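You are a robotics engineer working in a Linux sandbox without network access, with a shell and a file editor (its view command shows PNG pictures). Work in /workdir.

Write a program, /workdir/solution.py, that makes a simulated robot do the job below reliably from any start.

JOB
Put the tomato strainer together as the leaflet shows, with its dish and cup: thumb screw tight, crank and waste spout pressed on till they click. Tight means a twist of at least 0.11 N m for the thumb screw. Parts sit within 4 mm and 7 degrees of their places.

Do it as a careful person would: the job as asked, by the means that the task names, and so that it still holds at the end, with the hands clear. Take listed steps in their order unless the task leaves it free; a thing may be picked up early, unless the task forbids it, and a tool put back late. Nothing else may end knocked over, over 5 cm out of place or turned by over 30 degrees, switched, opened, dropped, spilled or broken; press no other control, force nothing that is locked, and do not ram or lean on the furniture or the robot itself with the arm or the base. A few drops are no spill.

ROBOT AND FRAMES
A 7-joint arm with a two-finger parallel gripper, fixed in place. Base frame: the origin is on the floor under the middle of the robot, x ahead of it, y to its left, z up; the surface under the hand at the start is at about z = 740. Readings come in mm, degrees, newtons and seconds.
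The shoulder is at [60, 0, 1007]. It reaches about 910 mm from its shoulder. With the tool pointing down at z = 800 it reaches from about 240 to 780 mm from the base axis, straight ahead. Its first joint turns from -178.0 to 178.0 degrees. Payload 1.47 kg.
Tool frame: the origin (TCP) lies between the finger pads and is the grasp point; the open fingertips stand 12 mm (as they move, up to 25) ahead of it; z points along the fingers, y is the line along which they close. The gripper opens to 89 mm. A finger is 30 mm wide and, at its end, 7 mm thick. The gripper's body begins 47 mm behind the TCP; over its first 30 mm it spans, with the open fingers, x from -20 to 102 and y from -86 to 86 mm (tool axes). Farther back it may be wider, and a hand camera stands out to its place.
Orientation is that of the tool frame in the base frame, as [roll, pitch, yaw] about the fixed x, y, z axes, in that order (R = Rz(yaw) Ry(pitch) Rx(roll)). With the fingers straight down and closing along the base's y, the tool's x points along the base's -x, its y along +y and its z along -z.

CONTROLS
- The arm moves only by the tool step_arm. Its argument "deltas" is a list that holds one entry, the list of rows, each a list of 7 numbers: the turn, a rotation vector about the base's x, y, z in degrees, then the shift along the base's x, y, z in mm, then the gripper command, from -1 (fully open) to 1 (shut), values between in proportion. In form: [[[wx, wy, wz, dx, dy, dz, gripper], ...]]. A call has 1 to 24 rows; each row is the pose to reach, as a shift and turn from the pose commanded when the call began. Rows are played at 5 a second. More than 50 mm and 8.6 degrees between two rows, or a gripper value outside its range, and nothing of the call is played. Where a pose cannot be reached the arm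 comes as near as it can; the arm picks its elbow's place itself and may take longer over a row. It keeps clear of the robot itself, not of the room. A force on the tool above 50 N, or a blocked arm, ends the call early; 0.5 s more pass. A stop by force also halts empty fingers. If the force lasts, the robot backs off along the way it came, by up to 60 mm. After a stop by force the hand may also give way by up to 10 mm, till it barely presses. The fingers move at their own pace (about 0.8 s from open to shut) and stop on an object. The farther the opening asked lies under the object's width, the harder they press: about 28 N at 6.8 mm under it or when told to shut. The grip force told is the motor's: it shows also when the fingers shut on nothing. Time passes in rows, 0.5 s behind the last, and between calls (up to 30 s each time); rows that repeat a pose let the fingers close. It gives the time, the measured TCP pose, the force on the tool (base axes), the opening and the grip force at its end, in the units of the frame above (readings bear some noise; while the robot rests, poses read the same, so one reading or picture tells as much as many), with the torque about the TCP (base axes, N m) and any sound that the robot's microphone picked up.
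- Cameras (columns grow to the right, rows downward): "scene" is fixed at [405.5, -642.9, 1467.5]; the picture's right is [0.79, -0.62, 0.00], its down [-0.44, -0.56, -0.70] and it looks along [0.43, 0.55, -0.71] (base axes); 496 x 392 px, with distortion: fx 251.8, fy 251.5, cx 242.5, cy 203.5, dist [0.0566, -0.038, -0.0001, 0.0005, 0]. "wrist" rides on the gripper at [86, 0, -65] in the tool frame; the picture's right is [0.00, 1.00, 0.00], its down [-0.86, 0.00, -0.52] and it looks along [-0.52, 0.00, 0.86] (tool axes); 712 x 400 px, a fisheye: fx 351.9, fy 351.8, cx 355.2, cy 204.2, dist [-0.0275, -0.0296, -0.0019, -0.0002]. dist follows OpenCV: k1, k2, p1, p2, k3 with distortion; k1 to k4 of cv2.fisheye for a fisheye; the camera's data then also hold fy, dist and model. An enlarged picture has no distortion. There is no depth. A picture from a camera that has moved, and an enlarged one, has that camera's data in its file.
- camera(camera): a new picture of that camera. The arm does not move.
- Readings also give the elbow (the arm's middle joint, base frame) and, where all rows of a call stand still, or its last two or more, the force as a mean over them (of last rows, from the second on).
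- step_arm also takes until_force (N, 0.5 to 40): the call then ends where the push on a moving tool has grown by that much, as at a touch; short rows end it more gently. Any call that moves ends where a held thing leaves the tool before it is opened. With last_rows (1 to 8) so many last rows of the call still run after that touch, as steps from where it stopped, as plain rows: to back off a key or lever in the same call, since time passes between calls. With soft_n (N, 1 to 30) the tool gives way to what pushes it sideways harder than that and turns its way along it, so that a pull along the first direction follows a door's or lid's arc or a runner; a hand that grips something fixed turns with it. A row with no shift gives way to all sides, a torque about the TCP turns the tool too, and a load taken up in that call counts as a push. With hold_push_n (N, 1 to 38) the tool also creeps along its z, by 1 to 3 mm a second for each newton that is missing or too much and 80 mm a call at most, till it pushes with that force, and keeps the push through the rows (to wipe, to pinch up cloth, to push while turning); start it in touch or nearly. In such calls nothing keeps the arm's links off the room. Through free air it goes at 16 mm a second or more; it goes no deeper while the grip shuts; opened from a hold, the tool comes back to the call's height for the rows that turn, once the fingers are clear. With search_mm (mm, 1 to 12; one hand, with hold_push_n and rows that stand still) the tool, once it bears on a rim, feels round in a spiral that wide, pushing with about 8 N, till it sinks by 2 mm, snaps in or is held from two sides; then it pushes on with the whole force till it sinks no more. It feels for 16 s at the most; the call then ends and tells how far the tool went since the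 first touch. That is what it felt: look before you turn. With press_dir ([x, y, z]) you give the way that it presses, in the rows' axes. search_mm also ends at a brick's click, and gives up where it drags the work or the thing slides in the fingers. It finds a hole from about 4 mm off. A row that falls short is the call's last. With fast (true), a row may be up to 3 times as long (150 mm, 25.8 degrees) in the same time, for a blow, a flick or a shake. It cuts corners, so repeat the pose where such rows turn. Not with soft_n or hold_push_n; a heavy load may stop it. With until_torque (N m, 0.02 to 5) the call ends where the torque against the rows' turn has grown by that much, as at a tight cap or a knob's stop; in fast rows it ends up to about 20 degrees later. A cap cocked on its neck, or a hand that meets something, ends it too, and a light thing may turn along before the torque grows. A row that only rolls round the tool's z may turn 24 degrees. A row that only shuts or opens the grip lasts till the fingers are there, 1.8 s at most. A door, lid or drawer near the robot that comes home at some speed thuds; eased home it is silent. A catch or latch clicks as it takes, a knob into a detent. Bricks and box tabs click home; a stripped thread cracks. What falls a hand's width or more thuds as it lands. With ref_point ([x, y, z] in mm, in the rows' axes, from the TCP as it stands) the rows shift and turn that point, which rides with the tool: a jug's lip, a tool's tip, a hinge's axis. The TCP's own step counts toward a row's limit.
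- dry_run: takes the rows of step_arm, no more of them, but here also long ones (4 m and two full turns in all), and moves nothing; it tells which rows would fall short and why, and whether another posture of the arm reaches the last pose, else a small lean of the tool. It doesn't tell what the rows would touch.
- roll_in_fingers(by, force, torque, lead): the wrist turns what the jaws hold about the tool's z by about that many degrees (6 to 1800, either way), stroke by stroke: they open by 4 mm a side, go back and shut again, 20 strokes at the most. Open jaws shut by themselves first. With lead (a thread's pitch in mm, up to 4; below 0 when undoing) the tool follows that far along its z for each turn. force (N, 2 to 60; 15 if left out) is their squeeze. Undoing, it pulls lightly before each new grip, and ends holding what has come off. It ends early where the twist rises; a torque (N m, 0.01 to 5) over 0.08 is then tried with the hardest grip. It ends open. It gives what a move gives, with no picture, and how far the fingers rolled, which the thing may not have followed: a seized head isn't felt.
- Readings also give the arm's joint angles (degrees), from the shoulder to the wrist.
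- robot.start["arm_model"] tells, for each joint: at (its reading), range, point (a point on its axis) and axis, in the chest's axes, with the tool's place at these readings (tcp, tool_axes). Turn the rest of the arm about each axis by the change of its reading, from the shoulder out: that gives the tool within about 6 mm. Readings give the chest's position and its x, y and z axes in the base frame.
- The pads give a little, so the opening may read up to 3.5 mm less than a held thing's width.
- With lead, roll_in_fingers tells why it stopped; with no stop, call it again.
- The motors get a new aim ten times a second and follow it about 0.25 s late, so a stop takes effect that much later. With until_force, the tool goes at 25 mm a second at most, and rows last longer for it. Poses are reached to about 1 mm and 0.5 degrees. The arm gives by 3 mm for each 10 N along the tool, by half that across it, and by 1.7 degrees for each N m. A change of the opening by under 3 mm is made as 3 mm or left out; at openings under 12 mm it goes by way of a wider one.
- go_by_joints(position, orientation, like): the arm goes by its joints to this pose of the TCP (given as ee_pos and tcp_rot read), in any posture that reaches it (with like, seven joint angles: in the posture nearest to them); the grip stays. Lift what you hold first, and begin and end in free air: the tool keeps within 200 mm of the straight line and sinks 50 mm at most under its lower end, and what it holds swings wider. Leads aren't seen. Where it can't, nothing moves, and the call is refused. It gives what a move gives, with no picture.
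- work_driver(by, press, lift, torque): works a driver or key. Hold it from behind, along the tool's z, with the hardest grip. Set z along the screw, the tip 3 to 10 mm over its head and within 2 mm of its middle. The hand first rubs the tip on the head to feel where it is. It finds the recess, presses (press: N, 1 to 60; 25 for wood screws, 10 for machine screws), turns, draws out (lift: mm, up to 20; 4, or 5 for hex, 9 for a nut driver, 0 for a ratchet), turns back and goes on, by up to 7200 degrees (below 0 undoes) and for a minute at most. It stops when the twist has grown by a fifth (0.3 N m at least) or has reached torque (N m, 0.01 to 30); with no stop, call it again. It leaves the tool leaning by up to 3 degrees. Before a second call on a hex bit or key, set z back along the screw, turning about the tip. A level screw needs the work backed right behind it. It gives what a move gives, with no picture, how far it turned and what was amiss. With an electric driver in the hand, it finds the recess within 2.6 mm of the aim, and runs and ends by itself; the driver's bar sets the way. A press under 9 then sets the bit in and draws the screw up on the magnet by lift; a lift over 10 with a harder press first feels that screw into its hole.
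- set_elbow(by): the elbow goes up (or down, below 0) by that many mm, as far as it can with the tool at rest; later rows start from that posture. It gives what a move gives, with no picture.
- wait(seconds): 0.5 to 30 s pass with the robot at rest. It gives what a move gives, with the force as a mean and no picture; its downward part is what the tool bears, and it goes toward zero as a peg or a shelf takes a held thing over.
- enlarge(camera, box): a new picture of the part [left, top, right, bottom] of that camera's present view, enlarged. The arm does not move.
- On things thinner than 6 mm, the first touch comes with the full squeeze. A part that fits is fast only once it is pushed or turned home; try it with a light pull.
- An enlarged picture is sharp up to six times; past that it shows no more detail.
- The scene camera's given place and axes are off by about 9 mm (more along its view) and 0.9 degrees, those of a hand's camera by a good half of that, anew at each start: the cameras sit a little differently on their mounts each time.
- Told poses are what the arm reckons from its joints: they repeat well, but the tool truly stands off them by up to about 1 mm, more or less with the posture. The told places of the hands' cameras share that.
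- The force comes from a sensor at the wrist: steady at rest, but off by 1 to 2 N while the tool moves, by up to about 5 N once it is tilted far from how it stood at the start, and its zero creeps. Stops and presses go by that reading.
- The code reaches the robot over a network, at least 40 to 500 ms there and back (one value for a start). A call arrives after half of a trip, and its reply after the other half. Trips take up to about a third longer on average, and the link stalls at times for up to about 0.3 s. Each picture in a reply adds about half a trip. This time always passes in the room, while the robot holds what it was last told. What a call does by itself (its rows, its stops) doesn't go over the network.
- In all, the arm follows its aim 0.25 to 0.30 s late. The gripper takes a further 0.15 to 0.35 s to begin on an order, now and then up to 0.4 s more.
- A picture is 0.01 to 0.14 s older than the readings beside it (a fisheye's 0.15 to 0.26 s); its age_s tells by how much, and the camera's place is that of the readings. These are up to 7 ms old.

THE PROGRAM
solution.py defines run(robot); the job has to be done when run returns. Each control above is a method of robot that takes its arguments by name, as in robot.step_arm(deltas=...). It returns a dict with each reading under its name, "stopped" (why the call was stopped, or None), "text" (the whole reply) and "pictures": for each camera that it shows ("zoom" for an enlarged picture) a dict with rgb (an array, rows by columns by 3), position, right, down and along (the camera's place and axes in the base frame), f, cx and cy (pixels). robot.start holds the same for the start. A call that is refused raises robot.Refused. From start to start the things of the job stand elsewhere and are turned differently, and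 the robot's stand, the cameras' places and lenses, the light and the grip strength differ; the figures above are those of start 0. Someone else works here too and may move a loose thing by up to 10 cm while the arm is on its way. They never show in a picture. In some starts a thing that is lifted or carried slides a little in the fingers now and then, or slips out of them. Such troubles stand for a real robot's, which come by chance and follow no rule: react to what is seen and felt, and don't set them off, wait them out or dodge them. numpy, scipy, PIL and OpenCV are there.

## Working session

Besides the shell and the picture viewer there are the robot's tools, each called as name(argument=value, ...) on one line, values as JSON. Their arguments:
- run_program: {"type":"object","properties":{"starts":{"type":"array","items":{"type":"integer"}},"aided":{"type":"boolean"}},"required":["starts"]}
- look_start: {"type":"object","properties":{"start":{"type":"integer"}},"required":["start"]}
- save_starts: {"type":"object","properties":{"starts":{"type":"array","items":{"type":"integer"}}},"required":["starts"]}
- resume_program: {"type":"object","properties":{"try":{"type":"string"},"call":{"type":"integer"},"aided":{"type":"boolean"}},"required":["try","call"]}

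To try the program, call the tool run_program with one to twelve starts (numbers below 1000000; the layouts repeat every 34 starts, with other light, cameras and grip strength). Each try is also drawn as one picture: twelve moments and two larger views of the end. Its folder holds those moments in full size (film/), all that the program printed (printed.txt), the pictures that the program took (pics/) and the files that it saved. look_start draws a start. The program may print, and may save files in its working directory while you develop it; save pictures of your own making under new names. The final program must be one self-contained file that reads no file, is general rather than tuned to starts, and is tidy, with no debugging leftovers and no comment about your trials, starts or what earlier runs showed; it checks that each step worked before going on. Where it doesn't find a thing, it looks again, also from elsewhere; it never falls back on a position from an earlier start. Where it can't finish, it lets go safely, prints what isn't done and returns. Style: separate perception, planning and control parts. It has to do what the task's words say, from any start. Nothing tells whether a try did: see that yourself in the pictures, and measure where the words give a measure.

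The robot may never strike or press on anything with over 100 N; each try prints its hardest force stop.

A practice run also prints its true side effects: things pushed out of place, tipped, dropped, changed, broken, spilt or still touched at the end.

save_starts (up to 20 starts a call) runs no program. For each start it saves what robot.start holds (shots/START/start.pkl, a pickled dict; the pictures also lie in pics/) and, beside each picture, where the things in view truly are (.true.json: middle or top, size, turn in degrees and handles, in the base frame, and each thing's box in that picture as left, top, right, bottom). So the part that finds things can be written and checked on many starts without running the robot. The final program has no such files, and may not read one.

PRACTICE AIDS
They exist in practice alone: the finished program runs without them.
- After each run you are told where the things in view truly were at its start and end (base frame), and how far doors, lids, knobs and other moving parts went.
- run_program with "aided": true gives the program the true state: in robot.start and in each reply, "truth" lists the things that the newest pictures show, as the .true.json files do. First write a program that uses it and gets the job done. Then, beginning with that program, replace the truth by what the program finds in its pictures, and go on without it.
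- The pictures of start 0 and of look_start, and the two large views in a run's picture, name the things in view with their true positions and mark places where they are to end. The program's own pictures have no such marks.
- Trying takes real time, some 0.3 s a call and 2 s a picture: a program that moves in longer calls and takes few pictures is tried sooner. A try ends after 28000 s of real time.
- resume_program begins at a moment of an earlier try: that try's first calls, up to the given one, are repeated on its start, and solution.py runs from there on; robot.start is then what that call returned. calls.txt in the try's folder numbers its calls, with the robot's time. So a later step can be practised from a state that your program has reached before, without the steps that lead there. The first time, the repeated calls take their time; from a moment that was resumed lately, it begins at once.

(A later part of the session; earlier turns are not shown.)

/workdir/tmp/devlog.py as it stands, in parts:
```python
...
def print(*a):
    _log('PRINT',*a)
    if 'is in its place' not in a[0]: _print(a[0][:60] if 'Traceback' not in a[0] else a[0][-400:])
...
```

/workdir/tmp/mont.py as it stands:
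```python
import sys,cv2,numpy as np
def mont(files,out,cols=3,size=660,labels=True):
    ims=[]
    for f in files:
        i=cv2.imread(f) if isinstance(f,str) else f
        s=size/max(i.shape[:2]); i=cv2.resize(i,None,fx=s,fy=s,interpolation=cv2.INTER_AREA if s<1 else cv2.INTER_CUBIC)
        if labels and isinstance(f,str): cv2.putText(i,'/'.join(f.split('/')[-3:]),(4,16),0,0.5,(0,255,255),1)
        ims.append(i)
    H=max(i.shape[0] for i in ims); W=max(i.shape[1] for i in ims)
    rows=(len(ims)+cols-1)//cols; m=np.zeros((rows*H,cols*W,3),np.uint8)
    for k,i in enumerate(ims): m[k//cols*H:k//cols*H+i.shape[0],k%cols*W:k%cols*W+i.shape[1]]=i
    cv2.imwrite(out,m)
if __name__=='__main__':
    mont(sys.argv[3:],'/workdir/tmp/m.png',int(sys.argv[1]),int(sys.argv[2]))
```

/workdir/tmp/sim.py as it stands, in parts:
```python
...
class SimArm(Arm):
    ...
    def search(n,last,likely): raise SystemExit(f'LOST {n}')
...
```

```bash
cd /workdir && ls runs/060_start245 | grep -E "^o02[56]" ; ls runs/060_start250 | grep -E "^o04" | head; ls runs/060_start246 | grep -E "^o047"; cat src/15_parts.py; cat src/25_find.py | sed -n 1,305p
```

```text
o0254_any0_bushing.jpg
o0254_any1_bushing.jpg
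o0254_any2_bushing.jpg
o0254_lying_bushing.jpg
o0260_lying_bushing.jpg
o0410_any0_spout.jpg
o0410_any1_spout.jpg
o0410_any2_spout.jpg
o0410_lying_spout.jpg
o0460_any0_spout.jpg
o0460_any1_spout.jpg
o0460_any2_spout.jpg
o0460_lying_spout.jpg
o0479_any0_plunger.jpg
o0479_any1_plunger.jpg
o0479_any2_plunger.jpg
o0479_lying_plunger.jpg
def rod(colour, *outline, **more):
    """Solid lathe from its outer (r, z) points, by rising z."""
    return Lathe(colour, [*outline, (0, outline[-1][1]), (0, outline[0][1])], **more)


# The stand's frame lies on the table under the throat; its x points to the spout.
AXIS_HEIGHT = 104.8
BARREL = pose((0, 0, AXIS_HEIGHT), axes_from(X, -Z))
BOARD_TOP, THROAT_TOP, BOSS_TOP = 12.0, 154.8, 144.8
REAR_X, BOSS_X, MOUTH_X = -40.0, 63.0, 75.0

STAND = Shape(
    Block('wood', (-59.8, -69.9, 0), (257.8, 69.9, BOARD_TOP), corner=2),
    Lathe('pale', [(26.9, -37.5), (26.9, 46), (31.4, 50), (31.4, MOUTH_X), (27.1, MOUTH_X), (25.4, 72.5),
                   (25.4, 50), (21.9, 50), (19.9, 47.6), (19.9, -30), (10.3, -30), (10.3, -38), (11.8, REAR_X),
                   (22.8, REAR_X)], BARREL),
    Lathe('pale', [(24, 114), (24, THROAT_TOP), (20.4, THROAT_TOP), (18.4, 152.5), (18.4, 114)], smooth=(0, 4)),
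    Lathe('pale', [(8, 132), (8, BOSS_TOP), (4.6, BOSS_TOP), (3.1, 143.1), (3.1, 132)],
          pose((BOSS_X, 0, 0)), smooth=(0, 4)),
    rod('pale', (40, BOARD_TOP), (40, 18.8)),
    Block('pale', (-18, -13, 15), (18, 13, 82), corner=3),
    *(rod('pale', (4.4, BOARD_TOP), (4.4, 13.5), place=pose((x, y, 0)), smooth=(0,))
      for x in (-48, 246) for y in (-58, 58)))

SHAPES = {
    'stand': STAND,
    'leaflet': Shape(*(Block('pale', (x, -1, 0), (x + 105, 1, 282), pose((0, 96.5 * side, 0), rot(X * 20 * side)))
                       for x in (-210, -105, 0, 105) for side in (-1, 1))),
    'rest': Shape(*(Block('wood', (x, -32, 0), (x + 111, 32, 10)) for x in np.arange(5) * 111 - 277.5)),
    'dish': Shape(Block('pale', (-45, -54.1, 0), (45, 54.1, 42.1), corner=11.75, wall=3.3)),
    'cup': Shape(Lathe('yellow', [(25, 0), (28, 52), (24.9, 52), (22, 3), (0, 3), (0, 0)], smooth=(3,))),
    'auger': Shape(rod('pale', (3, 0), (4.9, 2), (4.9, 42)),
                   rod('pale', (19, 42), (19, 45.6), (11, 45.6), (11, 147), (4.1, 226.8), smooth=(2, 3)),
                   Coil('pale', [(50.9, 19), (62.8, 19), (74.7, 19), (86.6, 19), (98.5, 19), (110.5, 19),
                                  (121.9, 18.1), (130, 16.4), (138, 16.4), (146, 16.4), (154.1, 15.5),
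                                  (162.1, 14.6), (170.2, 13.6), (178.2, 12.7), (186.3, 11.7), (194.3, 10.8),
                                  (202.3, 9.8), (210.3, 8.9), (218.4, 8)], 2.95)),
    'screen': Shape(Lathe('pale', [(22.9, 0), (24.9, 2), (24.9, 9), (22.8, 9), (22.8, 17), (24.9, 17), (24.9, 29),
                                   (21.6, 29), (13, 96), (13, 108), (11.4, 110), (9, 110), (17.6, 0)])),
    'screw': Shape(rod('pale', (2, 0), (2.8, 1), (2.8, 19.7), smooth=(1,)),
                   rod('black', (4.9, 19.7), (4.9, 24), (12.2, 24), (12.2, 36.5), (10.7, 38))),
    'bushing': Shape(Lathe('blue', [(8.3, 0), (9.8, 1.8), (9.8, 9), (16, 9), (16, 21), (5.4, 21), (5.4, 2), (7, 0)],
                           smooth=(1, 2, 6))),
    'crank': Shape(Lathe('pale', [(11, 0), (11, 25), (0, 25), (0, 18), (5.4, 18), (5.4, 1.8), (7.3, 0)], smooth=(3, 4)),
                   Block('pale', (8.5, -7, 18.35), (73.6, 7, 25)),
                   rod('orange', (7.8, 25), (11, 32), (11, 66), (6.9, 72), place=pose((68, 0, 0)), smooth=(1, 2))),
    'spout': Shape(Lathe('orange', [(18, 0), (18, 50), (14.3, 50), (9, 12), (13.4, 12), (13.4, 2.2), (15.1, 0)])),
    'hopper': Shape(Lathe('pale', [(18, 0), (18, 15), (24, 15), (24, 26.6), (58.4, 68.7), (58.4, 88), (53.7, 88),
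                                    (53.7, 69), (20.3, 29), (14.6, 26), (14.6, 0)], smooth=(7, 8, 9)), exact_to=0.75),
    'plunger': Shape(rod('orange', (13.5, 0), (13.5, 29), (19.5, 29), (19.5, 34.2), (11, 40.2), (11, 111.5),
                         (15.9, 119), (15.9, 123.5), (10.8, 128.5), smooth=(1, 4, 5))),
    'block': Shape(Block('wood', (-56, -30, 0), (56, 30, 24)),
                   Lathe('wood', [(3.6, 23), (3.6, 24), (3.5, 24), (3.5, 23)], pose((-37, 0, 0)), smooth=(0, 1, 3)),
                   Lathe('wood', [(14.4, 23), (14.4, 24), (14.3, 24), (14.3, 23)], pose((31, 0, 0)), smooth=(0, 1, 3))),
}


# The colour by which each thing is first picked out, and the middle of that patch.
MARKS = {'stand': ('wood', (115, 0, 12)), 'leaflet': ('pale', (0, 0, 90)), 'rest': ('wood', (0, 0, 10)),
         'block': ('wood', (0, 0, 15)), 'dish': ('pale', (0, 0, 21)), 'cup': ('yellow', (0, 0, 26)),
         'auger': ('pale', (0, 0, 115)), 'screen': ('pale', (0, 0, 45)), 'screw': ('black', (0, 0, 30)),
         'bushing': ('blue', (0, 0, 12)), 'crank': ('orange', (68, 0, 48)), 'spout': ('orange', (0, 0, 25)),
         'hopper': ('pale', (0, 0, 65)), 'plunger': ('orange', (0, 0, 62))}

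TABLE, CRADLE = 740.0, 786.0


def on_table(name, T):
    """T lifted or lowered till the thing touches the table."""
    return shifted(T, Z * (TABLE - apply(T, SHAPES[name].points)[:, 2].min()))


def resting(name, tilt):
    """A thing on the table, its z tilted from upright about its x."""
    return on_table(name, pose(axes=rot(X * tilt)))


# How things may lie on a level surface (tilts from upright); the first way is the handiest.
TILTS = {'dish': (0, 180), 'cup': (0, 86.7, 180), 'auger': (90, 95.8), 'screen': (98.6, 90, 0),
         'screw': (90, 180), 'bushing': (90, 180, 0), 'crank': (-90, 90), 'spout': (90, 0, 180),
         'hopper': (0, 59.5, 180), 'plunger': (0, 92.3, 180)}
CRADLED = ('auger', 'screen', 'bushing', 'spout')


def attitudes(name):
    """All ways that a thing may lie, the one in which it is laid out first."""
    cradled = [pose(Z * CRADLE, rot(X * 90))] if name in CRADLED else []
    return cradled + [resting(name, tilt) for tilt in TILTS.get(name, (0,))]


# =============================================================================
# Perception: finding things by their colours and outlines
# =============================================================================

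COLOURS = ('table', 'wood', 'orange', 'yellow', 'blue', 'black', 'pale', 'hidden')
WOOD, HIDDEN = COLOURS.index('wood'), COLOURS.index('hidden')

# What a pixel of a colour (column) counts where a thing's colour (row) should be seen.
CREDIT = np.array([[0, 0, 0, 0, 0, 0, 0, 0],
                   [-1, 1, 0, 0, 0, 0, 0, 0],
                   [-1, -0.3, 1, -0.3, -0.5, -0.3, -0.5, 0],
                   [-1, -0.3, 0.5, 1, -0.5, -0.3, -0.5, 0],
                   [-1, -0.7, -0.5, -0.5, 1, 0.3, -0.3, 0],
                   [-1, -0.7, -0.5, -0.5, 0, 1, 0, 0],
                   [-1, -0.7, -0.5, -0.5, -0.5, 0.5, 1, 0]])


def table_tone(views):
    """The logarithm of the table's green, by which colours are told in any light."""
    pixels = np.log(np.vstack([cv2.blur(view.rgb, (3, 3))[::4, ::4].reshape(-1, 3) for view in views]) + 4.0)
    green = (pixels[:, 0] - pixels[:, 1] < -0.1) & (pixels[:, 2] - pixels[:, 1] < -0.03)
    return np.median(pixels[green] if green.any() else pixels, axis=0)


def colour_map(view, tone, hand):
    """Each pixel's colour.  The hand and the room round the table count as hidden."""
    light = np.log(cv2.GaussianBlur(view.rgb.astype(np.float32), (0, 0), 0.8) + 4) - tone
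    red, blue, bright = light[..., 0] - light[..., 1], light[..., 2] - light[..., 1], light[..., 1]
    rules = {'yellow': (blue < -0.5) & (red < 0.75), 'orange': red > 0.7, 'blue': blue - red > 0.25,
             'wood': (red > 0.25) & (red - blue > 0.33), 'table': (red + blue < 0.2) & (np.abs(bright + 0.1) < 0.6),
             'black': bright < -0.35}
    colours = np.select(list(rules.values()), [COLOURS.index(c) for c in rules], COLOURS.index('pale')).astype(np.uint8)
    hidden = (colours == COLOURS.index('black')) & (grown(drawing(hand, view.tool, view), 18) > 0)
    table = cv2.findNonZero(cv2.erode(np.uint8(colours == 0), np.ones((7, 7))))
    if table is not None and view.fisheye is not None:
        room = cv2.fillConvexPoly(np.ones_like(colours), cv2.convexHull(table), 0)
        hidden |= (room > 0) & ((colours != COLOURS.index('orange')) | (bright < -1))
    colours[hidden] = HIDDEN
    return colours


def table_outline(views):
    """The corners of as much of the table top as the views show."""
    points = []
    for view in views:
        _, labels, stats, _ = cv2.connectedComponentsWithStats(cv2.erode(np.uint8(view.colours == 0), np.ones((9, 9))))
        if len(stats) > 1:
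            points.append(view.at_height(np.argwhere(labels == 1 + stats[1:, 4].argmax())[::20, ::-1], TABLE))
    points = np.vstack(points)[:, :2]
    return cv2.convexHull(np.float32(points[np.linalg.norm(points, axis=1) < 1300]))


def grown(mask, pixels):
    return cv2.dilate(mask, np.ones((2 * pixels + 1, 2 * pixels + 1), np.uint8))


def paint(shape, T, pixels, size):
    """A picture of a shape's colours (0: none), given where its points fall."""
    canvas = np.zeros(size[::-1], np.uint8)
    corners = np.split(np.int32(np.clip(pixels, -2000, 3000) * 8), np.cumsum([len(lump) for _, lump in shape.lumps]))
    for i in np.argsort(shape.lump_centres @ T[2, :3]):
        cv2.fillConvexPoly(canvas, cv2.convexHull(corners[i]), COLOURS.index(shape.lumps[i][0]), shift=3)
    return canvas


def drawing(shape, T, view):
    return paint(shape, T, view.project(apply(T, shape.points)), view.size)


class Search:
    """Looks for one thing in some views; what the other known things account for is left out."""

    def __init__(self, name, views, known):
        self.shape, self.views, self.colour = SHAPES[name], views, COLOURS.index(MARKS[name][0])
        self.mark = np.array(MARKS[name][1], float)
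        self.maps = []
        for view in views:
            colours = view.colours.copy()
            for other, T in known.items():
                if other != name:
                    drawn = grown(drawing(SHAPES[other], T, view), 7 if other == 'leaflet' else 2)
                    taken = drawn > 0 if other == 'leaflet' else CREDIT[drawn, colours] > 0
                    colours[taken & ((colours != WOOD) | (self.colour == WOOD) | (other == 'leaflet'))] = HIDDEN
            self.maps.append(colours)

    def score(self, T):
        """Near 1 where the outline at T fills a patch of the right colours in all views."""
        credit = area = 0.0
        for view, colours in zip(self.views, self.maps):
            pixels = view.project(apply(T, self.shape.points))
            band = int(np.clip(0.15 * self.shape.radius * view.scale_at(T[:3, 3]), 3, 12))
            low = np.maximum(pixels.min(0) - band, 0).astype(int)
            high = np.minimum(pixels.max(0) + band + 2, view.size).astype(int)
            if np.any(high - low < 2):
                continue
            drawn, seen = paint(self.shape, T, pixels - low, high - low), colours[low[1]:high[1], low[0]:high[0]]
            around = (grown(np.uint8(drawn == self.colour), band) > 0) & (drawn == 0)
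            credit += CREDIT[drawn, seen].sum() - np.sum(around & (seen == self.colour))
            area += np.sum((drawn > 0) * np.where(seen == HIDDEN, 0.15, 1.0))
        return credit / (area + 40)

    def seeds(self, height):
        """Where the middles of patches of the thing's colour would lie at that height."""
        found = []
        for view, colours in zip(self.views, self.maps):
            patch = cv2.morphologyEx(np.uint8(colours == self.colour), cv2.MORPH_CLOSE, np.ones((3, 3)))
            for erosion in (3, 9, 21):
                _, _, stats, middles = cv2.connectedComponentsWithStats(cv2.erode(patch, np.ones((erosion,) * 2)))
                for stat, middle in zip(stats[1:], middles[1:]):
                    point = view.at_height(middle, height)[0]
                    span = (max(stat[2:4]) + erosion) / view.scale_at(point)
                    if (0.3 < span / self.shape.radius < 4 and norm(point[:2]) < 1150
                            and all(norm(point - other) > 0.25 * self.shape.radius for other in found)):
                        found.append(point)
        return found

    def climb(self, T, free=False):
        """Slides and turns the thing as long as its score grows; if free, also lifts and tilts it."""
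        score, step = self.score(T), 0.15 * self.shape.radius
        while step > 0.7:
            turn = np.degrees(step / self.shape.radius)
            tries = [shifted(T, sign * step * axis) for axis in ((X, Y, Z) if free else (X, Y)) for sign in (1, -1)]
            tries += [turned(T, sign * turn * axis, apply(T, self.mark))
                      for axis in ((X, Y, Z) if free else (Z,)) for sign in (1, -1)]
            scores = [self.score(t) for t in tries]
            if max(scores) > score + 1e-3:
                T, score = tries[int(np.argmax(scores))], max(scores)
            else:
                step /= 2
        return score, T

    def candidates(self, ways, possible=lambda point: True):
        """Scores and poses, the best first.  ways: poses whose place on the table and turn about z are open."""
        tries = []
        for way in ways:
            yaws = (0,) if self.shape.round and abs(way[2, 2]) > 0.99 else range(0, 360, 30)
            for seed in filter(possible, self.seeds(apply(way, self.mark)[2])):
                poses = (turned(way, Z * yaw, (0, 0, 0)) for yaw in yaws)
                poses = (shifted(T, seed - apply(T, self.mark)) for T in poses)
                tries += best_first((self.score(T), T) for T in poses)[:2]
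        return best_first(self.climb(T) for _, T in best_first(tries)[:4 + len(ways)])

    def guesses_round(self, rough, ways):
        """The likeliest pose near a rough one for each way to lie, and some that are lifted or tilted."""
        centre = apply(rough, self.shape.centre)
        found = [self.candidates([way], lambda point: norm((point - centre)[:2]) < self.shape.radius + 25)
                 for way in ways]
        guesses = [rough] + [some[0][1] for some in found if some]
        freed = [T for _, T in best_first(self.climb(T, free=True) for T in guesses)[:2]]
        return guesses + freed + self.tumbled(freed[0])

    def tumbled(self, T):
        """The likeliest poses at any tilt that have the thing's mark where T has it, or higher."""
        mark = apply(T, self.mark)
        spins = [rot(Z * spin) @ rot(X * flip) for spin in range(0, 360, 20) for flip in (0, 180)]
        turns = [*(T[:3, :3] @ spins), *Rotation.random(250, 0).as_matrix()]
        poses = (pose(mark + Z * lift - R @ self.mark, R) for R in turns for lift in (0, 18, 40))
        rough = self.distinct(best_first((self.score(P), P) for P in poses), 12)
        return self.distinct(best_first(self.climb(P, free=True) for P in rough), 5)

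    def distinct(self, scored, count):
        """The first few of some scored poses that are turned differently."""
        picked = []
        for _, T in scored:
            turns = [angle_between(T[:3, 2], P[:3, 2]) if self.shape.round else turn_between(T, P) for P in picked]
            if len(picked) < count and min(turns, default=180) > 18:
                picked.append(T)
        return picked


def best_first(scored):
    return sorted(scored, key=itemgetter(0), reverse=True)


# =============================================================================
# Perception: where a part is exactly
# =============================================================================

class Squeezed(Shape):
    """A soft thing, narrowed along a direction of the base frame."""

    def __init__(self, shape, direction, share):
        super().__init__(*shape.solids)
        self.direction, self.share = direction, share

    def edges(self, T, eye, spacing):
        points, tangents = super().edges(T, eye, spacing)
        return points - (1 - self.share) * np.outer((points - T[:3, 3]) @ self.direction, self.direction), tangents


def sight(shape, guesses, views, spread, axes, enough):
    """The best agreement and pose of fits from each guess, narrow and then wide, up to one that is good enough."""
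    best = 0.0, guesses[0]
    for guess, reaches in product(guesses, ((1.5, 1, 0.7, 0.5), (7, 3.5, 1.7, 0.8, 0.5))):
        T = fit_pose(shape, guess, views, spread, pose(apply(guess, shape.centre), axes), reaches)
        sunk = max(TABLE - 2.5 - apply(T, shape.points)[:, 2].min(), 0)
        best = max(best, (agreement(shape, T, views) - 0.08 * sunk, T), key=itemgetter(0))
        if best[0] > enough:
            break
    return best


def lookalikes(name, T):
    """Poses whose outlines can't be told from T's from afar."""
    if name == 'auger':
        return [T @ pose(axes=rot(Z * spin)) for spin in range(0, 360, 60)]
    if name in ('spout', 'bushing'):  # end over end, about the middle of its widest stretch
        flipped = turned(T, T[:3, 0] * 180, apply(T, Z * (25 if name == 'spout' else 15)))
        lowest = [apply(P, SHAPES[name].points)[:, 2].min() for P in (T, flipped)]
        return [T, shifted(flipped, Z * (lowest[0] - lowest[1]))]
    return [T]


def level_axes(T):
    return axes_from(Z, T[:3, 2] if abs(T[2, 2]) < 0.9 else X)


def sight_lying(name, guess, views):
    """A part that rests on something, at the guess's height and tilt."""
    spread = (10, 10, 1.8, 0.9, 0.9, 10) if name == 'hopper' else (10, 10, 0.6, 30 if name == 'auger' else 0.5, 0.5, 10)
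    return sight(SHAPES[name], lookalikes(name, guess), views, spread, level_axes(guess), enough=1)


def polished(fit, attempt, enough):
    """Tries for a better fit near the last one as long as that helps."""
    for _ in range(5):
        before = fit[0]
        if before < enough:
            fit = best_first([fit, attempt(fit[1])])[0]
        if fit[0] < before + 0.015:
            break
    return fit


def sight_anyhow(name, guesses, views):
    """A part that may lie in any way."""
    shape, spread = SHAPES[name], (10, 10, 8, 30 if name == 'auger' else 10, 10, 10)

    def attempt(T):
        axes, centre = level_axes(T), apply(T, shape.centre)
        nudged = [T] + [shifted(T, side * step) for step in (*axes.T * 6, T[:3, 2] * 14) for side in (1, -1)]
        nudged += [turned(T, side * 9 * axis, centre) for axis in axes.T[1:] for side in (1, -1)]
        return sight(shape, nudged, views, spread, axes, enough=0.8)

    best = 0.0, guesses[0]
    for fit in best_first(sight_lying(name, T, views) for T in guesses)[:4]:
        if best[0] < 0.75:
            best = best_first([best, polished(fit, attempt, 0.8)])[0]
    return best


def sight_held(name, held, view):
    """A part in the fingers, where it may have slid.  Returns the agreement and its pose in the tool frame."""
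    tool, shapes = view.tool, [SHAPES[name]]
    if name == 'bushing':
        shapes = [Squeezed(SHAPES[name], tool[:3, 1], share) for share in (0.92, 0.94, 0.96, 0.98)]
    spread = (4, 0.5, 4, 8 if name == 'auger' else 2, 7, 2)

    def best_of(T, pitches, shifts):
        guesses = [tool @ turned(pose((x, 0, z)), Y * pitch, (0, 0, 14)) @ inverse(tool) @ T
                   for pitch, x, z in product(pitches, shifts, shifts)]
        fits = [sight(shape, guesses, [view], spread, tool[:3, :3], enough=1) for shape in shapes]
        return max(fits, key=lambda fit: fit[0] - 0.03 * min(norm((fit[1] - T)[:3, 3]), 5))

    fit = best_of(tool @ held, (0,), (0,))
    if fit[0] < 0.7 or not is_near(fit[1], tool @ held, 1.2, 1.5):
        fit = best_first([(fit[0] + 0.025, fit[1]), best_of(tool @ held, (0, 7, -7, 14, -14), (0, 5, -5))])[0]
        if fit[0] < 0.65:
            fit = best_first([fit, best_of(tool @ held, (23, -23, 35, -35, 50, -50), (0, 6, -6))])[0]
        fit = polished(fit, lambda T: best_of(T, (0, 3.5, -3.5), (0, 2.5, -2.5)), enough=1)
    return fit[0], inverse(tool) @ fit[1]


def sight_stand(guess, view):
    """The stand in one view, whose camera may sit well off its told place, most of all along its view."""
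    rough, best = Search('stand', [view], {}).climb(guess)[1], (0.0, guess)
    for T in [guess] + [shifted(rough, view.camera[:3, 2] * depth) for depth in (0, 9, -9, 18, -18)]:
        if best[0] < 0.78:
            T = fit_pose(STAND, T, [view], (6, 6, 6, 1, 1, 2), reaches=(6, 4, 2, 1))
            best = best_first([best, (agreement(STAND, T, [view]), T)])[0]
    return best


def sight_stand_and_mount(stand, mount, views):
    """The stand, and the camera's seat on the hand.  Views that agree badly at first join in a later round."""
    for _ in range(3):
        fits = [(*sight_stand(stand, view), view) for view in views]
        least = 0.75 * max(fit[0] for fit in fits)
        seen, good = zip(*((T, view) for quality, T, view in fits if quality >= least))
        stand, mount = fit_stand_and_mount(seen, mount, good)
        for view in views:
            view.camera = view.tool @ mount
    return np.median([agreement(STAND, stand, [view]) for view in views]), stand, mount


def sight_seated(name, guess, views):
    """A part in its seat, which leaves it little play but along and about its own z."""
    sideways = 3 if name in ('dish', 'cup', 'plunger') else 1.2
    guesses = [guess @ pose((0, 0, along)) for along in (0, 4, -4, 9, -9)]
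    if name == 'crank':
        guesses = [guess @ pose(axes=rot(Z * spin)) for spin in (0, 8, -8, 18, -18, 35, -35, 60, -60, 90, -90)]
    spread = (12, 12, 3, 2, 2, 12) if name == 'crank' else (sideways, sideways, 4, 2, 2, 12)
    return sight(SHAPES[name], guesses, views, spread, guess[:3, :3], enough=0.85)
```

```bash
cd /workdir && python3 tmp/mont.py 3 420 runs/060_start245/o0254_any0_bushing.jpg runs/060_start245/o0254_any1_bushing.jpg runs/060_start245/o0260_lying_bushing.jpg runs/060_start250/o0410_any0_spout.jpg runs/060_start250/o0410_any1_spout.jpg runs/060_start250/o0410_any2_spout.jpg runs/060_start246/o0479_any0_plunger.jpg runs/060_start246/o0479_any1_plunger.jpg runs/060_start246/o0479_any2_plunger.jpg; ls runs/060_start245/film | head -20
```

```text
00_0s.png
01_31s.png
02_71s.png
03_98s.png
04_128s.png
05_169s.png
06_225s.png
07_284s.png
08_464s.png
09_595s.png
10_788s.png
11_961s.png
```

View /workdir/tmp/m.png

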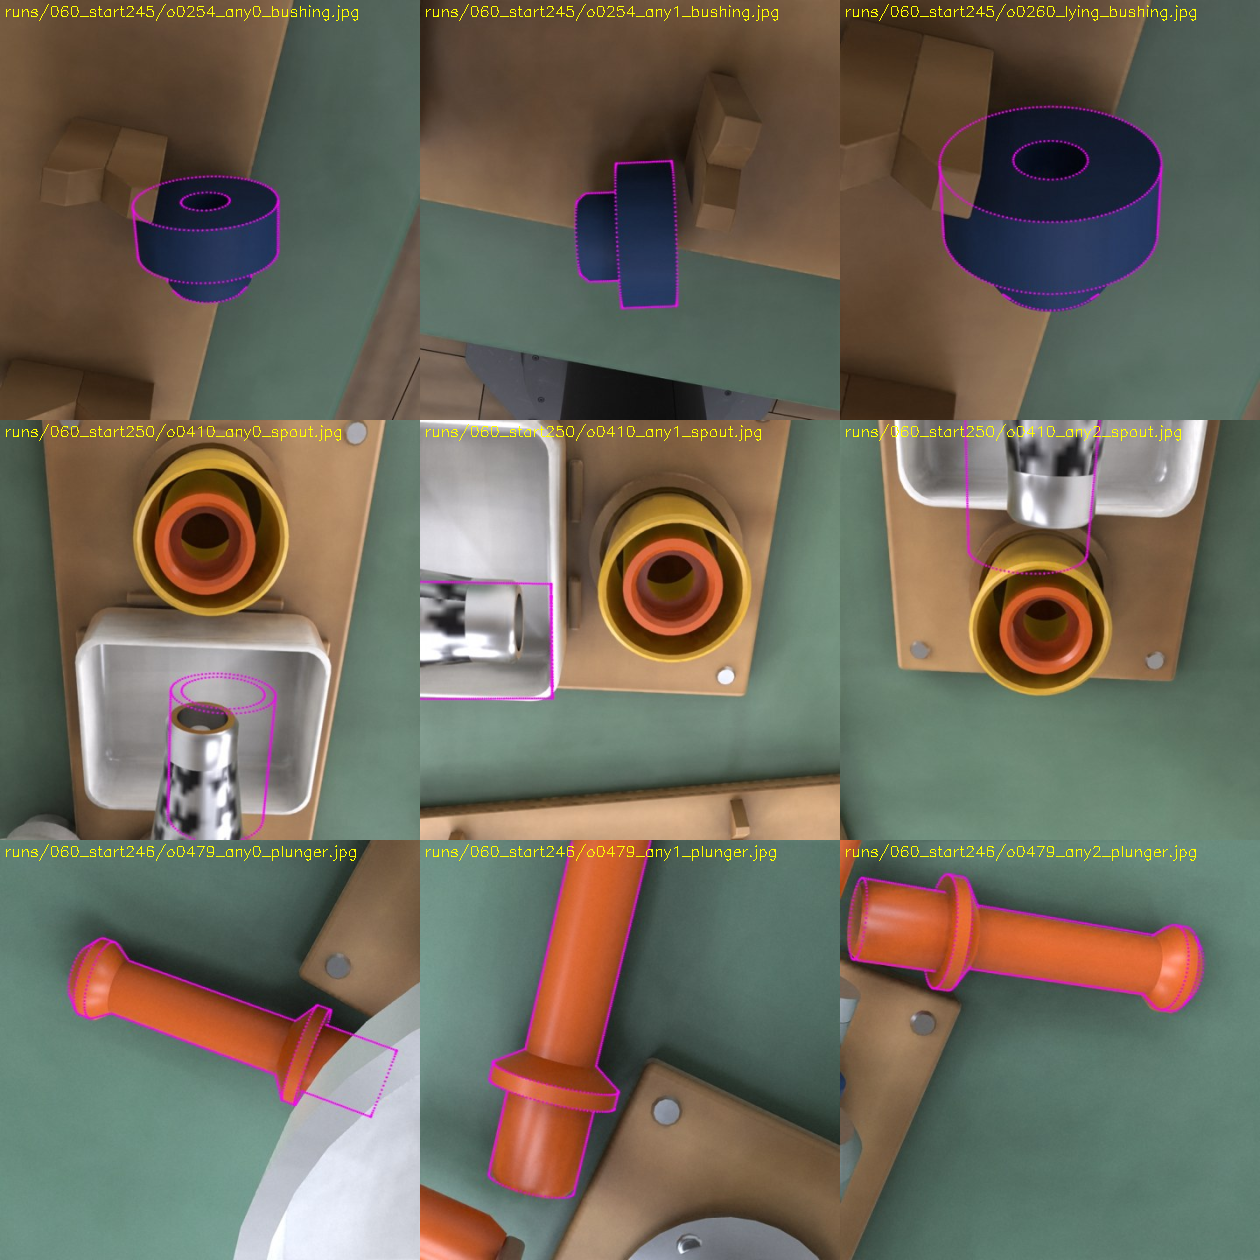

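```bash
cd /workdir && python3 - <<'E'
import glob,re
n=0;tot=0
for f in sorted(glob.glob('runs/0[3-5]*/log.txt')):
    L=open(f).read().splitlines()
    if any('DROP' in l for l in L): continue
    if not any('stand [' in l for l in L): continue
    tot+=1
    for i,l in enumerate(L):
        m=re.search(r'Trouble with the (\w+): the (\w+) slipped',l)
        if m:
            nm=m.group(2)
            took=[j for j in range(i) if 'took '+nm in L[j]]
            t0=re.match(r'\[(\d+) (\d+)s',L[took[-1]]).groups() if took else ('0','0')
            t1=re.match(r'\[(\d+) (\d+)s',l).groups()
            s=[x for x in L[i:i+3] if 'search' in x]
            c=[x for x in L[i:] if 'anyhow' in x][:1]
            ok='together' in ' '.join(L[-4:])
            print(f[5:-8],nm,'calls',int(t1[0])-int(t0[0]),'dt',int(t1[1])-int(t0[1]),s[0].split('search')[1][len(nm)+1:] if s else '',re.search(r'true.*',c[0]).group(0) if c and 'true' in c[0] else '',ok)
            n+=1
print(n,tot)
E
```

```text
037_start16 screen calls 2 dt 1  [ 405.2 -136.1  830.5] 0 true [403.0, -195.0, 786.0] -92.0/89) True
037_start19 hopper calls 3 dt 10  [689.6 359.1 789.5] 0 true [652.0, 451.0, 777.0] -121.0/59) True
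037_start19 plunger calls 3 dt 6  [619.7 433.2 775.9] 0 true [557.0, 414.0, 758.0] -36.0/92) True
037_start5 plunger calls 3 dt 6  [552.  427.2 841.1] 0 true [521.0, 451.0, 804.0] 160.0/0) True
041_start38 screen calls 2 dt 1  [456.6 -97.3 830.9] 0 true [458.0, -156.0, 786.0] -90.0/89) True
041_start38 crank calls 3 dt 4  [552.3 378.5 779.1] 0 true [527.0, 364.0, 751.0] 177.0/90) True
041_start39 bushing calls 2 dt 1  [480.7 307.1 809.8] 0 true [481.0, 318.0, 786.0] -19.0/90) False
041_start52 crank calls 2 dt 1  [491.6 407.5 780.8] 0 true [505.0, 448.0, 751.0] -158.0/90) True
042_start39 spout calls 11 dt 15  [624.5 100.2 907. ] 0 true [622.0, 56.0, 829.0] 19.0/95) False
042_start39 spout calls 4 dt 9  [622.4 116.4 902.4] 0 true [620.0, 53.0, 827.0] 30.0/95) False
042_start39 spout calls 4 dt 9  [621.6 117.7 898.8] 0 true [619.0, 57.0, 828.0] 59.0/95) False
042_start39 spout calls 6 dt 10  [621.1 113.8 897.9] 0 true [619.0, 48.0, 826.0] 69.0/96) False
042_start39 spout calls 4 dt 8  [624.2 115.7 897.8] 0 true [588.0, -4.0, 815.0] 168.0/97) False
042_start39 spout calls 4 dt 7   False
044_start73 crank calls 3 dt 3  [412.3 336.5 836.3] 0 true [438.0, 312.0, 751.0] -68.0/90) True
044_start76 bushing calls 2 dt 1  [479.7 312.3 808.4] 0 true [479.0, 324.0, 786.0] -2.0/90) True
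044_start77 spout calls 3 dt 8  [ 455.7 -222.9  812.6] 0 true [400.0, -272.0, 786.0] -4.0/90) True
044_start80 cup calls 5 dt 4  [ 626.4 -198.1  768.4] 0 true [609.0, -262.0, 766.0] -165.0/0) True
044_start82 plunger calls 3 dt 6  [675.3 223.2 884.7] 0 true [655.0, 177.0, 758.0] -66.0/92) True
044_start83 screw calls 3 dt 9  [433.3 440.4 792.1] 0 true [425.0, 417.0, 759.0] 47.0/180) False
044_start83 plunger calls 5 dt 7  [544.5 334.5 974.9] 0 true [70.0, 409.0, 18.0] -67.0/92) False
046_start106 bushing calls 3 dt 4  [620.2 298.9 889. ] 0 true [529.0, 325.0, 753.0] 23.0/52) True
046_start119 screen calls 2 dt 2  [ 503.1 -114.9  830.2] 0 true [507.0, -173.0, 787.0] -176.0/90) True
051_start142 crank calls 2 dt 2  [522.9 263.  780.8] 0 true [560.0, 294.0, 751.0] 173.0/90) True
054_start165 hopper calls 3 dt 13  [575.9 449.3 782. ] 0 true [642.0, 434.0, 777.0] -53.0/59) True
054_start165 hopper calls 2 dt 1  [618.4 433.2 782.7] 0 true [676.0, 414.0, 777.0] 32.0/59) True
054_start165 hopper calls 3 dt 13  [566.8 455.5 791.7] 0 true [638.0, 406.0, 777.0] -1.0/59) True
054_start165 bushing calls 2 dt 1  [380.6 123.1 795.1] 0 true [380.0, 135.0, 786.0] -174.0/91) True
054_start167 hopper calls 3 dt 5  [604.6 273.4 892.2] 0 true [507.0, 313.0, 777.0] -112.0/59) True
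054_start180 plunger calls 2 dt 1  [525.4 399.  771.3] 0 true [523.0, 398.0, 804.0] 45.0/0) True
055_start165 hopper calls 5 dt 9  [542.9 468.5 795.4] 0 true [606.0, 437.0, 777.0] -53.0/59) False
056_start209 hopper calls 4 dt 11  [624.7 525.6 780.8] 0 true [654.0, 504.0, 784.0] 111.0/0) True
056_start210 hopper calls 4 dt 5  [611.3 350.4 840.1] 0 true [665.0, 419.0, 777.0] 168.0/59) True
056_start210 plunger calls 4 dt 7  [592.8 394.2 784.6] 0 true [523.0, 334.0, 758.0] -33.0/92) True
056_start214 bushing calls 5 dt 6  [563.6 198.5 885.5] 0 true [517.0, 348.0, 750.0] 83.0/180) False
056_start214 crank calls 2 dt 1   False
057_start214 bushing calls 5 dt 6  [549.7 207.3 875.3] 0 true [495.0, 221.0, 750.0] -81.0/0) False
058_start218 screen calls 4 dt 5  [ 497.6 -155.9  834.9] 0 true [467.0, -301.0, 761.0] 168.0/99) True
058_start219 bushing calls 2 dt 2  [407.5 213.4 795. ] 0 true [408.0, 224.0, 786.0] -9.0/90) True
058_start221 crank calls 5 dt 7  [669.9 299.1 888.1] 0 true [697.0, 355.0, 751.0] -44.0/90) False
058_start221 plunger calls 4 dt 8  [586.4 329.2 828.9] 0 true [71.0, 335.0, 18.0] -47.0/92) False
058_start222 screen calls 13 dt 28  [572.5 187.5 851.9] 2 true [572.0, 139.0, 837.0] 22.0/94) True
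059_start221 plunger calls 4 dt 7  [612.6 422.  767.2] 0 true [540.0, 425.0, 804.0] -150.0/0) True
059_start229 screen calls 2 dt 1  [418.  -49.5 831.2] 0 true [414.0, -100.0, 786.0] -77.0/90) True
44 157
```

```bash
cd /workdir && grep -E "grasp bushing|stopped|PRINT" runs/060_start245/log.txt | tail -32 | cut -c1-150
```

```text
[219 547s]   grasp bushing cost 21  #0 [481. 179. 806.] lean 0>46 face 91
[224 554s]   grasp bushing cost 22  #0 [478. 174. 806.] lean 0>-89 face 91
[234 599s] PRINT Trouble with the bushing: the bushing slipped out of the fingers.
[254 627s]   grasp bushing cost 23  #0 [459.  88. 785.] lean 0>-75 face -75
[260 644s]   grasp bushing cost 28  #0 [459.  88. 785.] lean 0>105 face -75
[262 648s]    step_arm stopped in row 7: force n [] F [-1.3  0.   2.2] gap 50.7
[264 651s] PRINT Trouble with the bushing: the fingers missed the bushing.
[284 677s]   grasp bushing cost 70  #0 [458.  88. 785.] lean 0>105 face -75
[290 696s]   grasp bushing cost 69  #0 [458.  88. 785.] lean 0>105 face -75
[292 700s]    step_arm stopped in row 7: force n [] F [-0.7 -0.6  1.9] gap 50.7
[294 702s] PRINT Trouble with the bushing: the fingers missed the bushing.
[314 729s]   grasp bushing cost 88  #1 [458.  88. 785.] lean 0>-75 face 105
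[318 743s]   grasp bushing cost 89  #1 [459.  88. 785.] lean 0>105 face 105
[320 747s]    step_arm stopped in row 7: force n [] F [-0.4 -0.2  0.6] gap 50.7
[322 750s] PRINT Trouble with the bushing: the fingers missed the bushing.
[342 776s]   grasp bushing cost 110  #0 [458.  88. 785.] lean 0>105 face -75
[348 796s]   grasp bushing cost 109  #0 [459.  88. 785.] lean 0>105 face -75
[350 800s]    step_arm stopped in row 7: force n [] F [-1.1 -0.3  1.8] gap 50.7
[352 803s] PRINT Trouble with the bushing: the fingers missed the bushing.
[372 829s]   grasp bushing cost 126  #1 [459.  88. 785.] lean 0>-75 face 105
[376 844s]   grasp bushing cost 129  #1 [458.  88. 785.] lean 0>105 face 105
[378 849s]    step_arm stopped in row 7: force n [] F [-0.4 -0.2  1.1] gap 50.7
[380 852s] PRINT Trouble with the bushing: the fingers missed the bushing.
[400 878s]   grasp bushing cost 143  #0 [458.  88. 785.] lean 0>-75 face -75
[406 899s]   grasp bushing cost 148  #0 [458.  88. 785.] lean 0>105 face -75
[408 904s]    step_arm stopped in row 7: force n [] F [-1.2  0.2  2. ] gap 50.7
[410 906s] PRINT Trouble with the bushing: the fingers missed the bushing.
[430 933s]   grasp bushing cost 171  #1 [458.  88. 785.] lean 0>105 face 105
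[434 946s]   grasp bushing cost 170  #1 [458.  88. 785.] lean 0>105 face 105
[436 951s]    step_arm stopped in row 7: force n [] F [-0.3 -0.4  0.6] gap 50.7
[438 954s] PRINT Trouble with the bushing: the fingers missed the bushing.
[443 961s] PRINT Not done: bushing, crank, spout, hopper, plunger.
```

```bash
cd /workdir && cat tmp/dev.py | head -50; cat tmp/mc3.py; ls runs/060_start246/*.state runs/060_start244/*.state runs/060_start245/*.state runs/060_start250/*.state | tail -60 | tr '\n' ' '; grep -m1 "   table" runs/060_start24[4-6]/log.txt
```

```text
import glob,pickle,sys,time,os,json
sys.path.insert(0,'/workdir/tmp')
from mont import mont
for f in sorted(glob.glob(os.environ.get('SRC','/workdir/src')+'/*.py')): exec(compile(open(f).read(),f,'exec'))
np.set_printoptions(precision=2,suppress=True,linewidth=200)
def loadv(f,mount=np.eye(4)): return View(pickle.load(open('/workdir/runs/'+f+'.pkl','rb'))[0],mount)
def overlay(v,items,crop=True,size=640):
    im=v.rgb[:,:,::-1].copy(); allp=[]
    for sh,T in items:
        p,_=sh.edges(T,v.eye,4/v.scale_at(apply(T,sh.centre))); 
        for c,pl in v.covers:
            if c is not sh: p=p[~c.hides(pl,p,v.eye)]
        u=v.project(p); allp.append(u[v.holds(u)])
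    u=np.vstack(allp)
    if not len(u): return im
    lo=np.maximum(u.min(0)-25,0).astype(int); hi=np.minimum(u.max(0)+25,v.size).astype(int)
    if not crop: lo=np.zeros(2,int); hi=v.size
    s=size/max(hi-lo); im=cv2.resize(im[lo[1]:hi[1],lo[0]:hi[0]],None,fx=s,fy=s,interpolation=cv2.INTER_CUBIC)
    for q in (u-lo+0.5)*s-0.5: cv2.circle(im,(int(q[0]*16),int(q[1]*16)),10,(255,0,255),-1,cv2.LINE_AA,4)
    return im
def six(T): return np.r_[T[:3,3],rotvec(T[:3,:3])]

def unslim(d):
    v=View.__new__(View); v.__dict__.update(d); v.rgb=cv2.imdecode(d['png'],1)
    lab=cv2.cvtColor(v.rgb.astype(np.float32)/255,cv2.COLOR_RGB2Lab); v.lab=cv2.GaussianBlur(lab*np.float32((1,1.6,1.6)),(0,0),0.7)
    v.covers=[(hand_shape(d['gap']),v.tool)]+[(SHAPES[n],T) for n,T in d['covers']]; return v
def dump(f):
    g,vs,r=pickle.load(open(f,'rb')); return g,[unslim(v) for v in vs],r
# parts in odd attitudes anywhere on the open table: which have no grip?  python3 mc3.py name tilt n seed
from sim import *
L=layouts(); keys=[k for k in sorted(L)]
name,tilt,n,seed=sys.argv[1],float(sys.argv[2]),int(sys.argv[3]),int(sys.argv[4])
rng=np.random.default_rng(seed); out=[]
while len(out)<n:
    s=keys[rng.integers(len(keys))]; room=Room(); room.places={k:v.copy() for k,v in L[s][0].items()}; room.table=L[s][1]
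    st=room.places['stand']; c0=room.centre(name)
    for o in SEATS:
        if o==name: break
        room.places[o]=st@SEATS[o].home
    room.places.pop(name)
    T=turned(resting(name,tilt),Z*rng.uniform(0,360),(0,0,0))
    c=c0+rng.normal(0,55,3); T=shifted(T,(c-apply(T,SHAPES[name].centre))*(1,1,0)); pts=apply(T,part_skin(name))
    if room.gap(pts,('table',))<2 or room.is_over('rest',c,15) or room.is_over('leaflet',c,20) or room.from_table_edge(c)<30: continue
    room.places[name]=T
    for o in SEATS:
        if o!=name and o in room.places and list(SEATS).index(o)>list(SEATS).index(name) and o not in CRADLED: room.places.pop(o)
    cost,r=Planner(room).grasp(name,T,st@SEATS[name].home)
    out.append((round(norm(c[:2])),round(wrapped(heading(T[:3,2])-heading(c))),None if r is None else (GRIPS[name].index(r[0]),round(cost))))
out.sort(key=lambda o:o[0])
print(name,tilt,'no grip:',[(int(a),b) for a,b,c in out if c is None],'of',n)
print(' makeshift:',[(int(a),b,c) for a,b,c in out if c and GRIPS[name][c[0]].makeshift])
runs/060_start244/s0033_dish.state runs/060_start244/s0056_cup.state runs/060_start244/s0104_auger.state runs/060_start244/s0129_screen.state runs/060_start244/s0154_screw.state runs/060_start244/s0232_dish.state runs/060_start244/s0234_cup.state runs/060_start244/s0236_hopper.state runs/060_start244/s0281_bushing.state runs/060_start245/s0033_dish.state runs/060_start245/s0056_cup.state runs/060_start245/s0080_auger.state runs/060_start245/s0105_screen.state runs/060_start245/s0130_screw.state runs/060_start245/s0200_plunger.state runs/060_start245/s0219_bushing.state runs/060_start246/s0033_dish.state runs/060_start246/s0055_cup.state runs/060_start246/s0079_auger.state runs/060_start246/s0107_screen.state runs/060_start246/s0159_dish.state runs/060_start246/s0161_cup.state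 runs/060_start246/s0170_screw.state runs/060_start246/s0269_dish.state runs/060_start246/s0271_cup.state runs/060_start246/s0273_hopper.state runs/060_start246/s0293_bushing.state runs/060_start246/s0316_crank.state runs/060_start246/s0369_crank.state runs/060_start246/s0369_dish.state runs/060_start246/s0373_cup.state runs/060_start246/s0375_spout.state runs/060_start246/s0405_spout.state runs/060_start246/s0421_crank.state runs/060_start246/s0425_hopper.state runs/060_start246/s0449_plunger.state runs/060_start250/s0033_dish.state runs/060_start250/s0055_cup.state runs/060_start250/s0110_dish.state runs/060_start250/s0116_auger.state runs/060_start250/s0145_screen.state runs/060_start250/s0169_screw.state runs/060_start250/s0268_dish.state runs/060_start250/s0270_cup.state runs/060_start250/s0272_bushing.state runs/060_start250/s0329_dish.state runs/060_start250/s0331_cup.state runs/060_start250/s0335_crank.state runs/060_start250/s0360_crank.state runs/060_start250/s0372_spout.state runs/060_start244/log.txt:[33 53s]    table [ 361.6 -633.3] [1067.1  729.9]
runs/060_start245/log.txt:[33 47s]    table [ 412.4 -633.5] [1125.9  750.1]
runs/060_start246/log.txt:[33 56s]    table [ 359.6 -482.7] [1071.4  879.1]
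```

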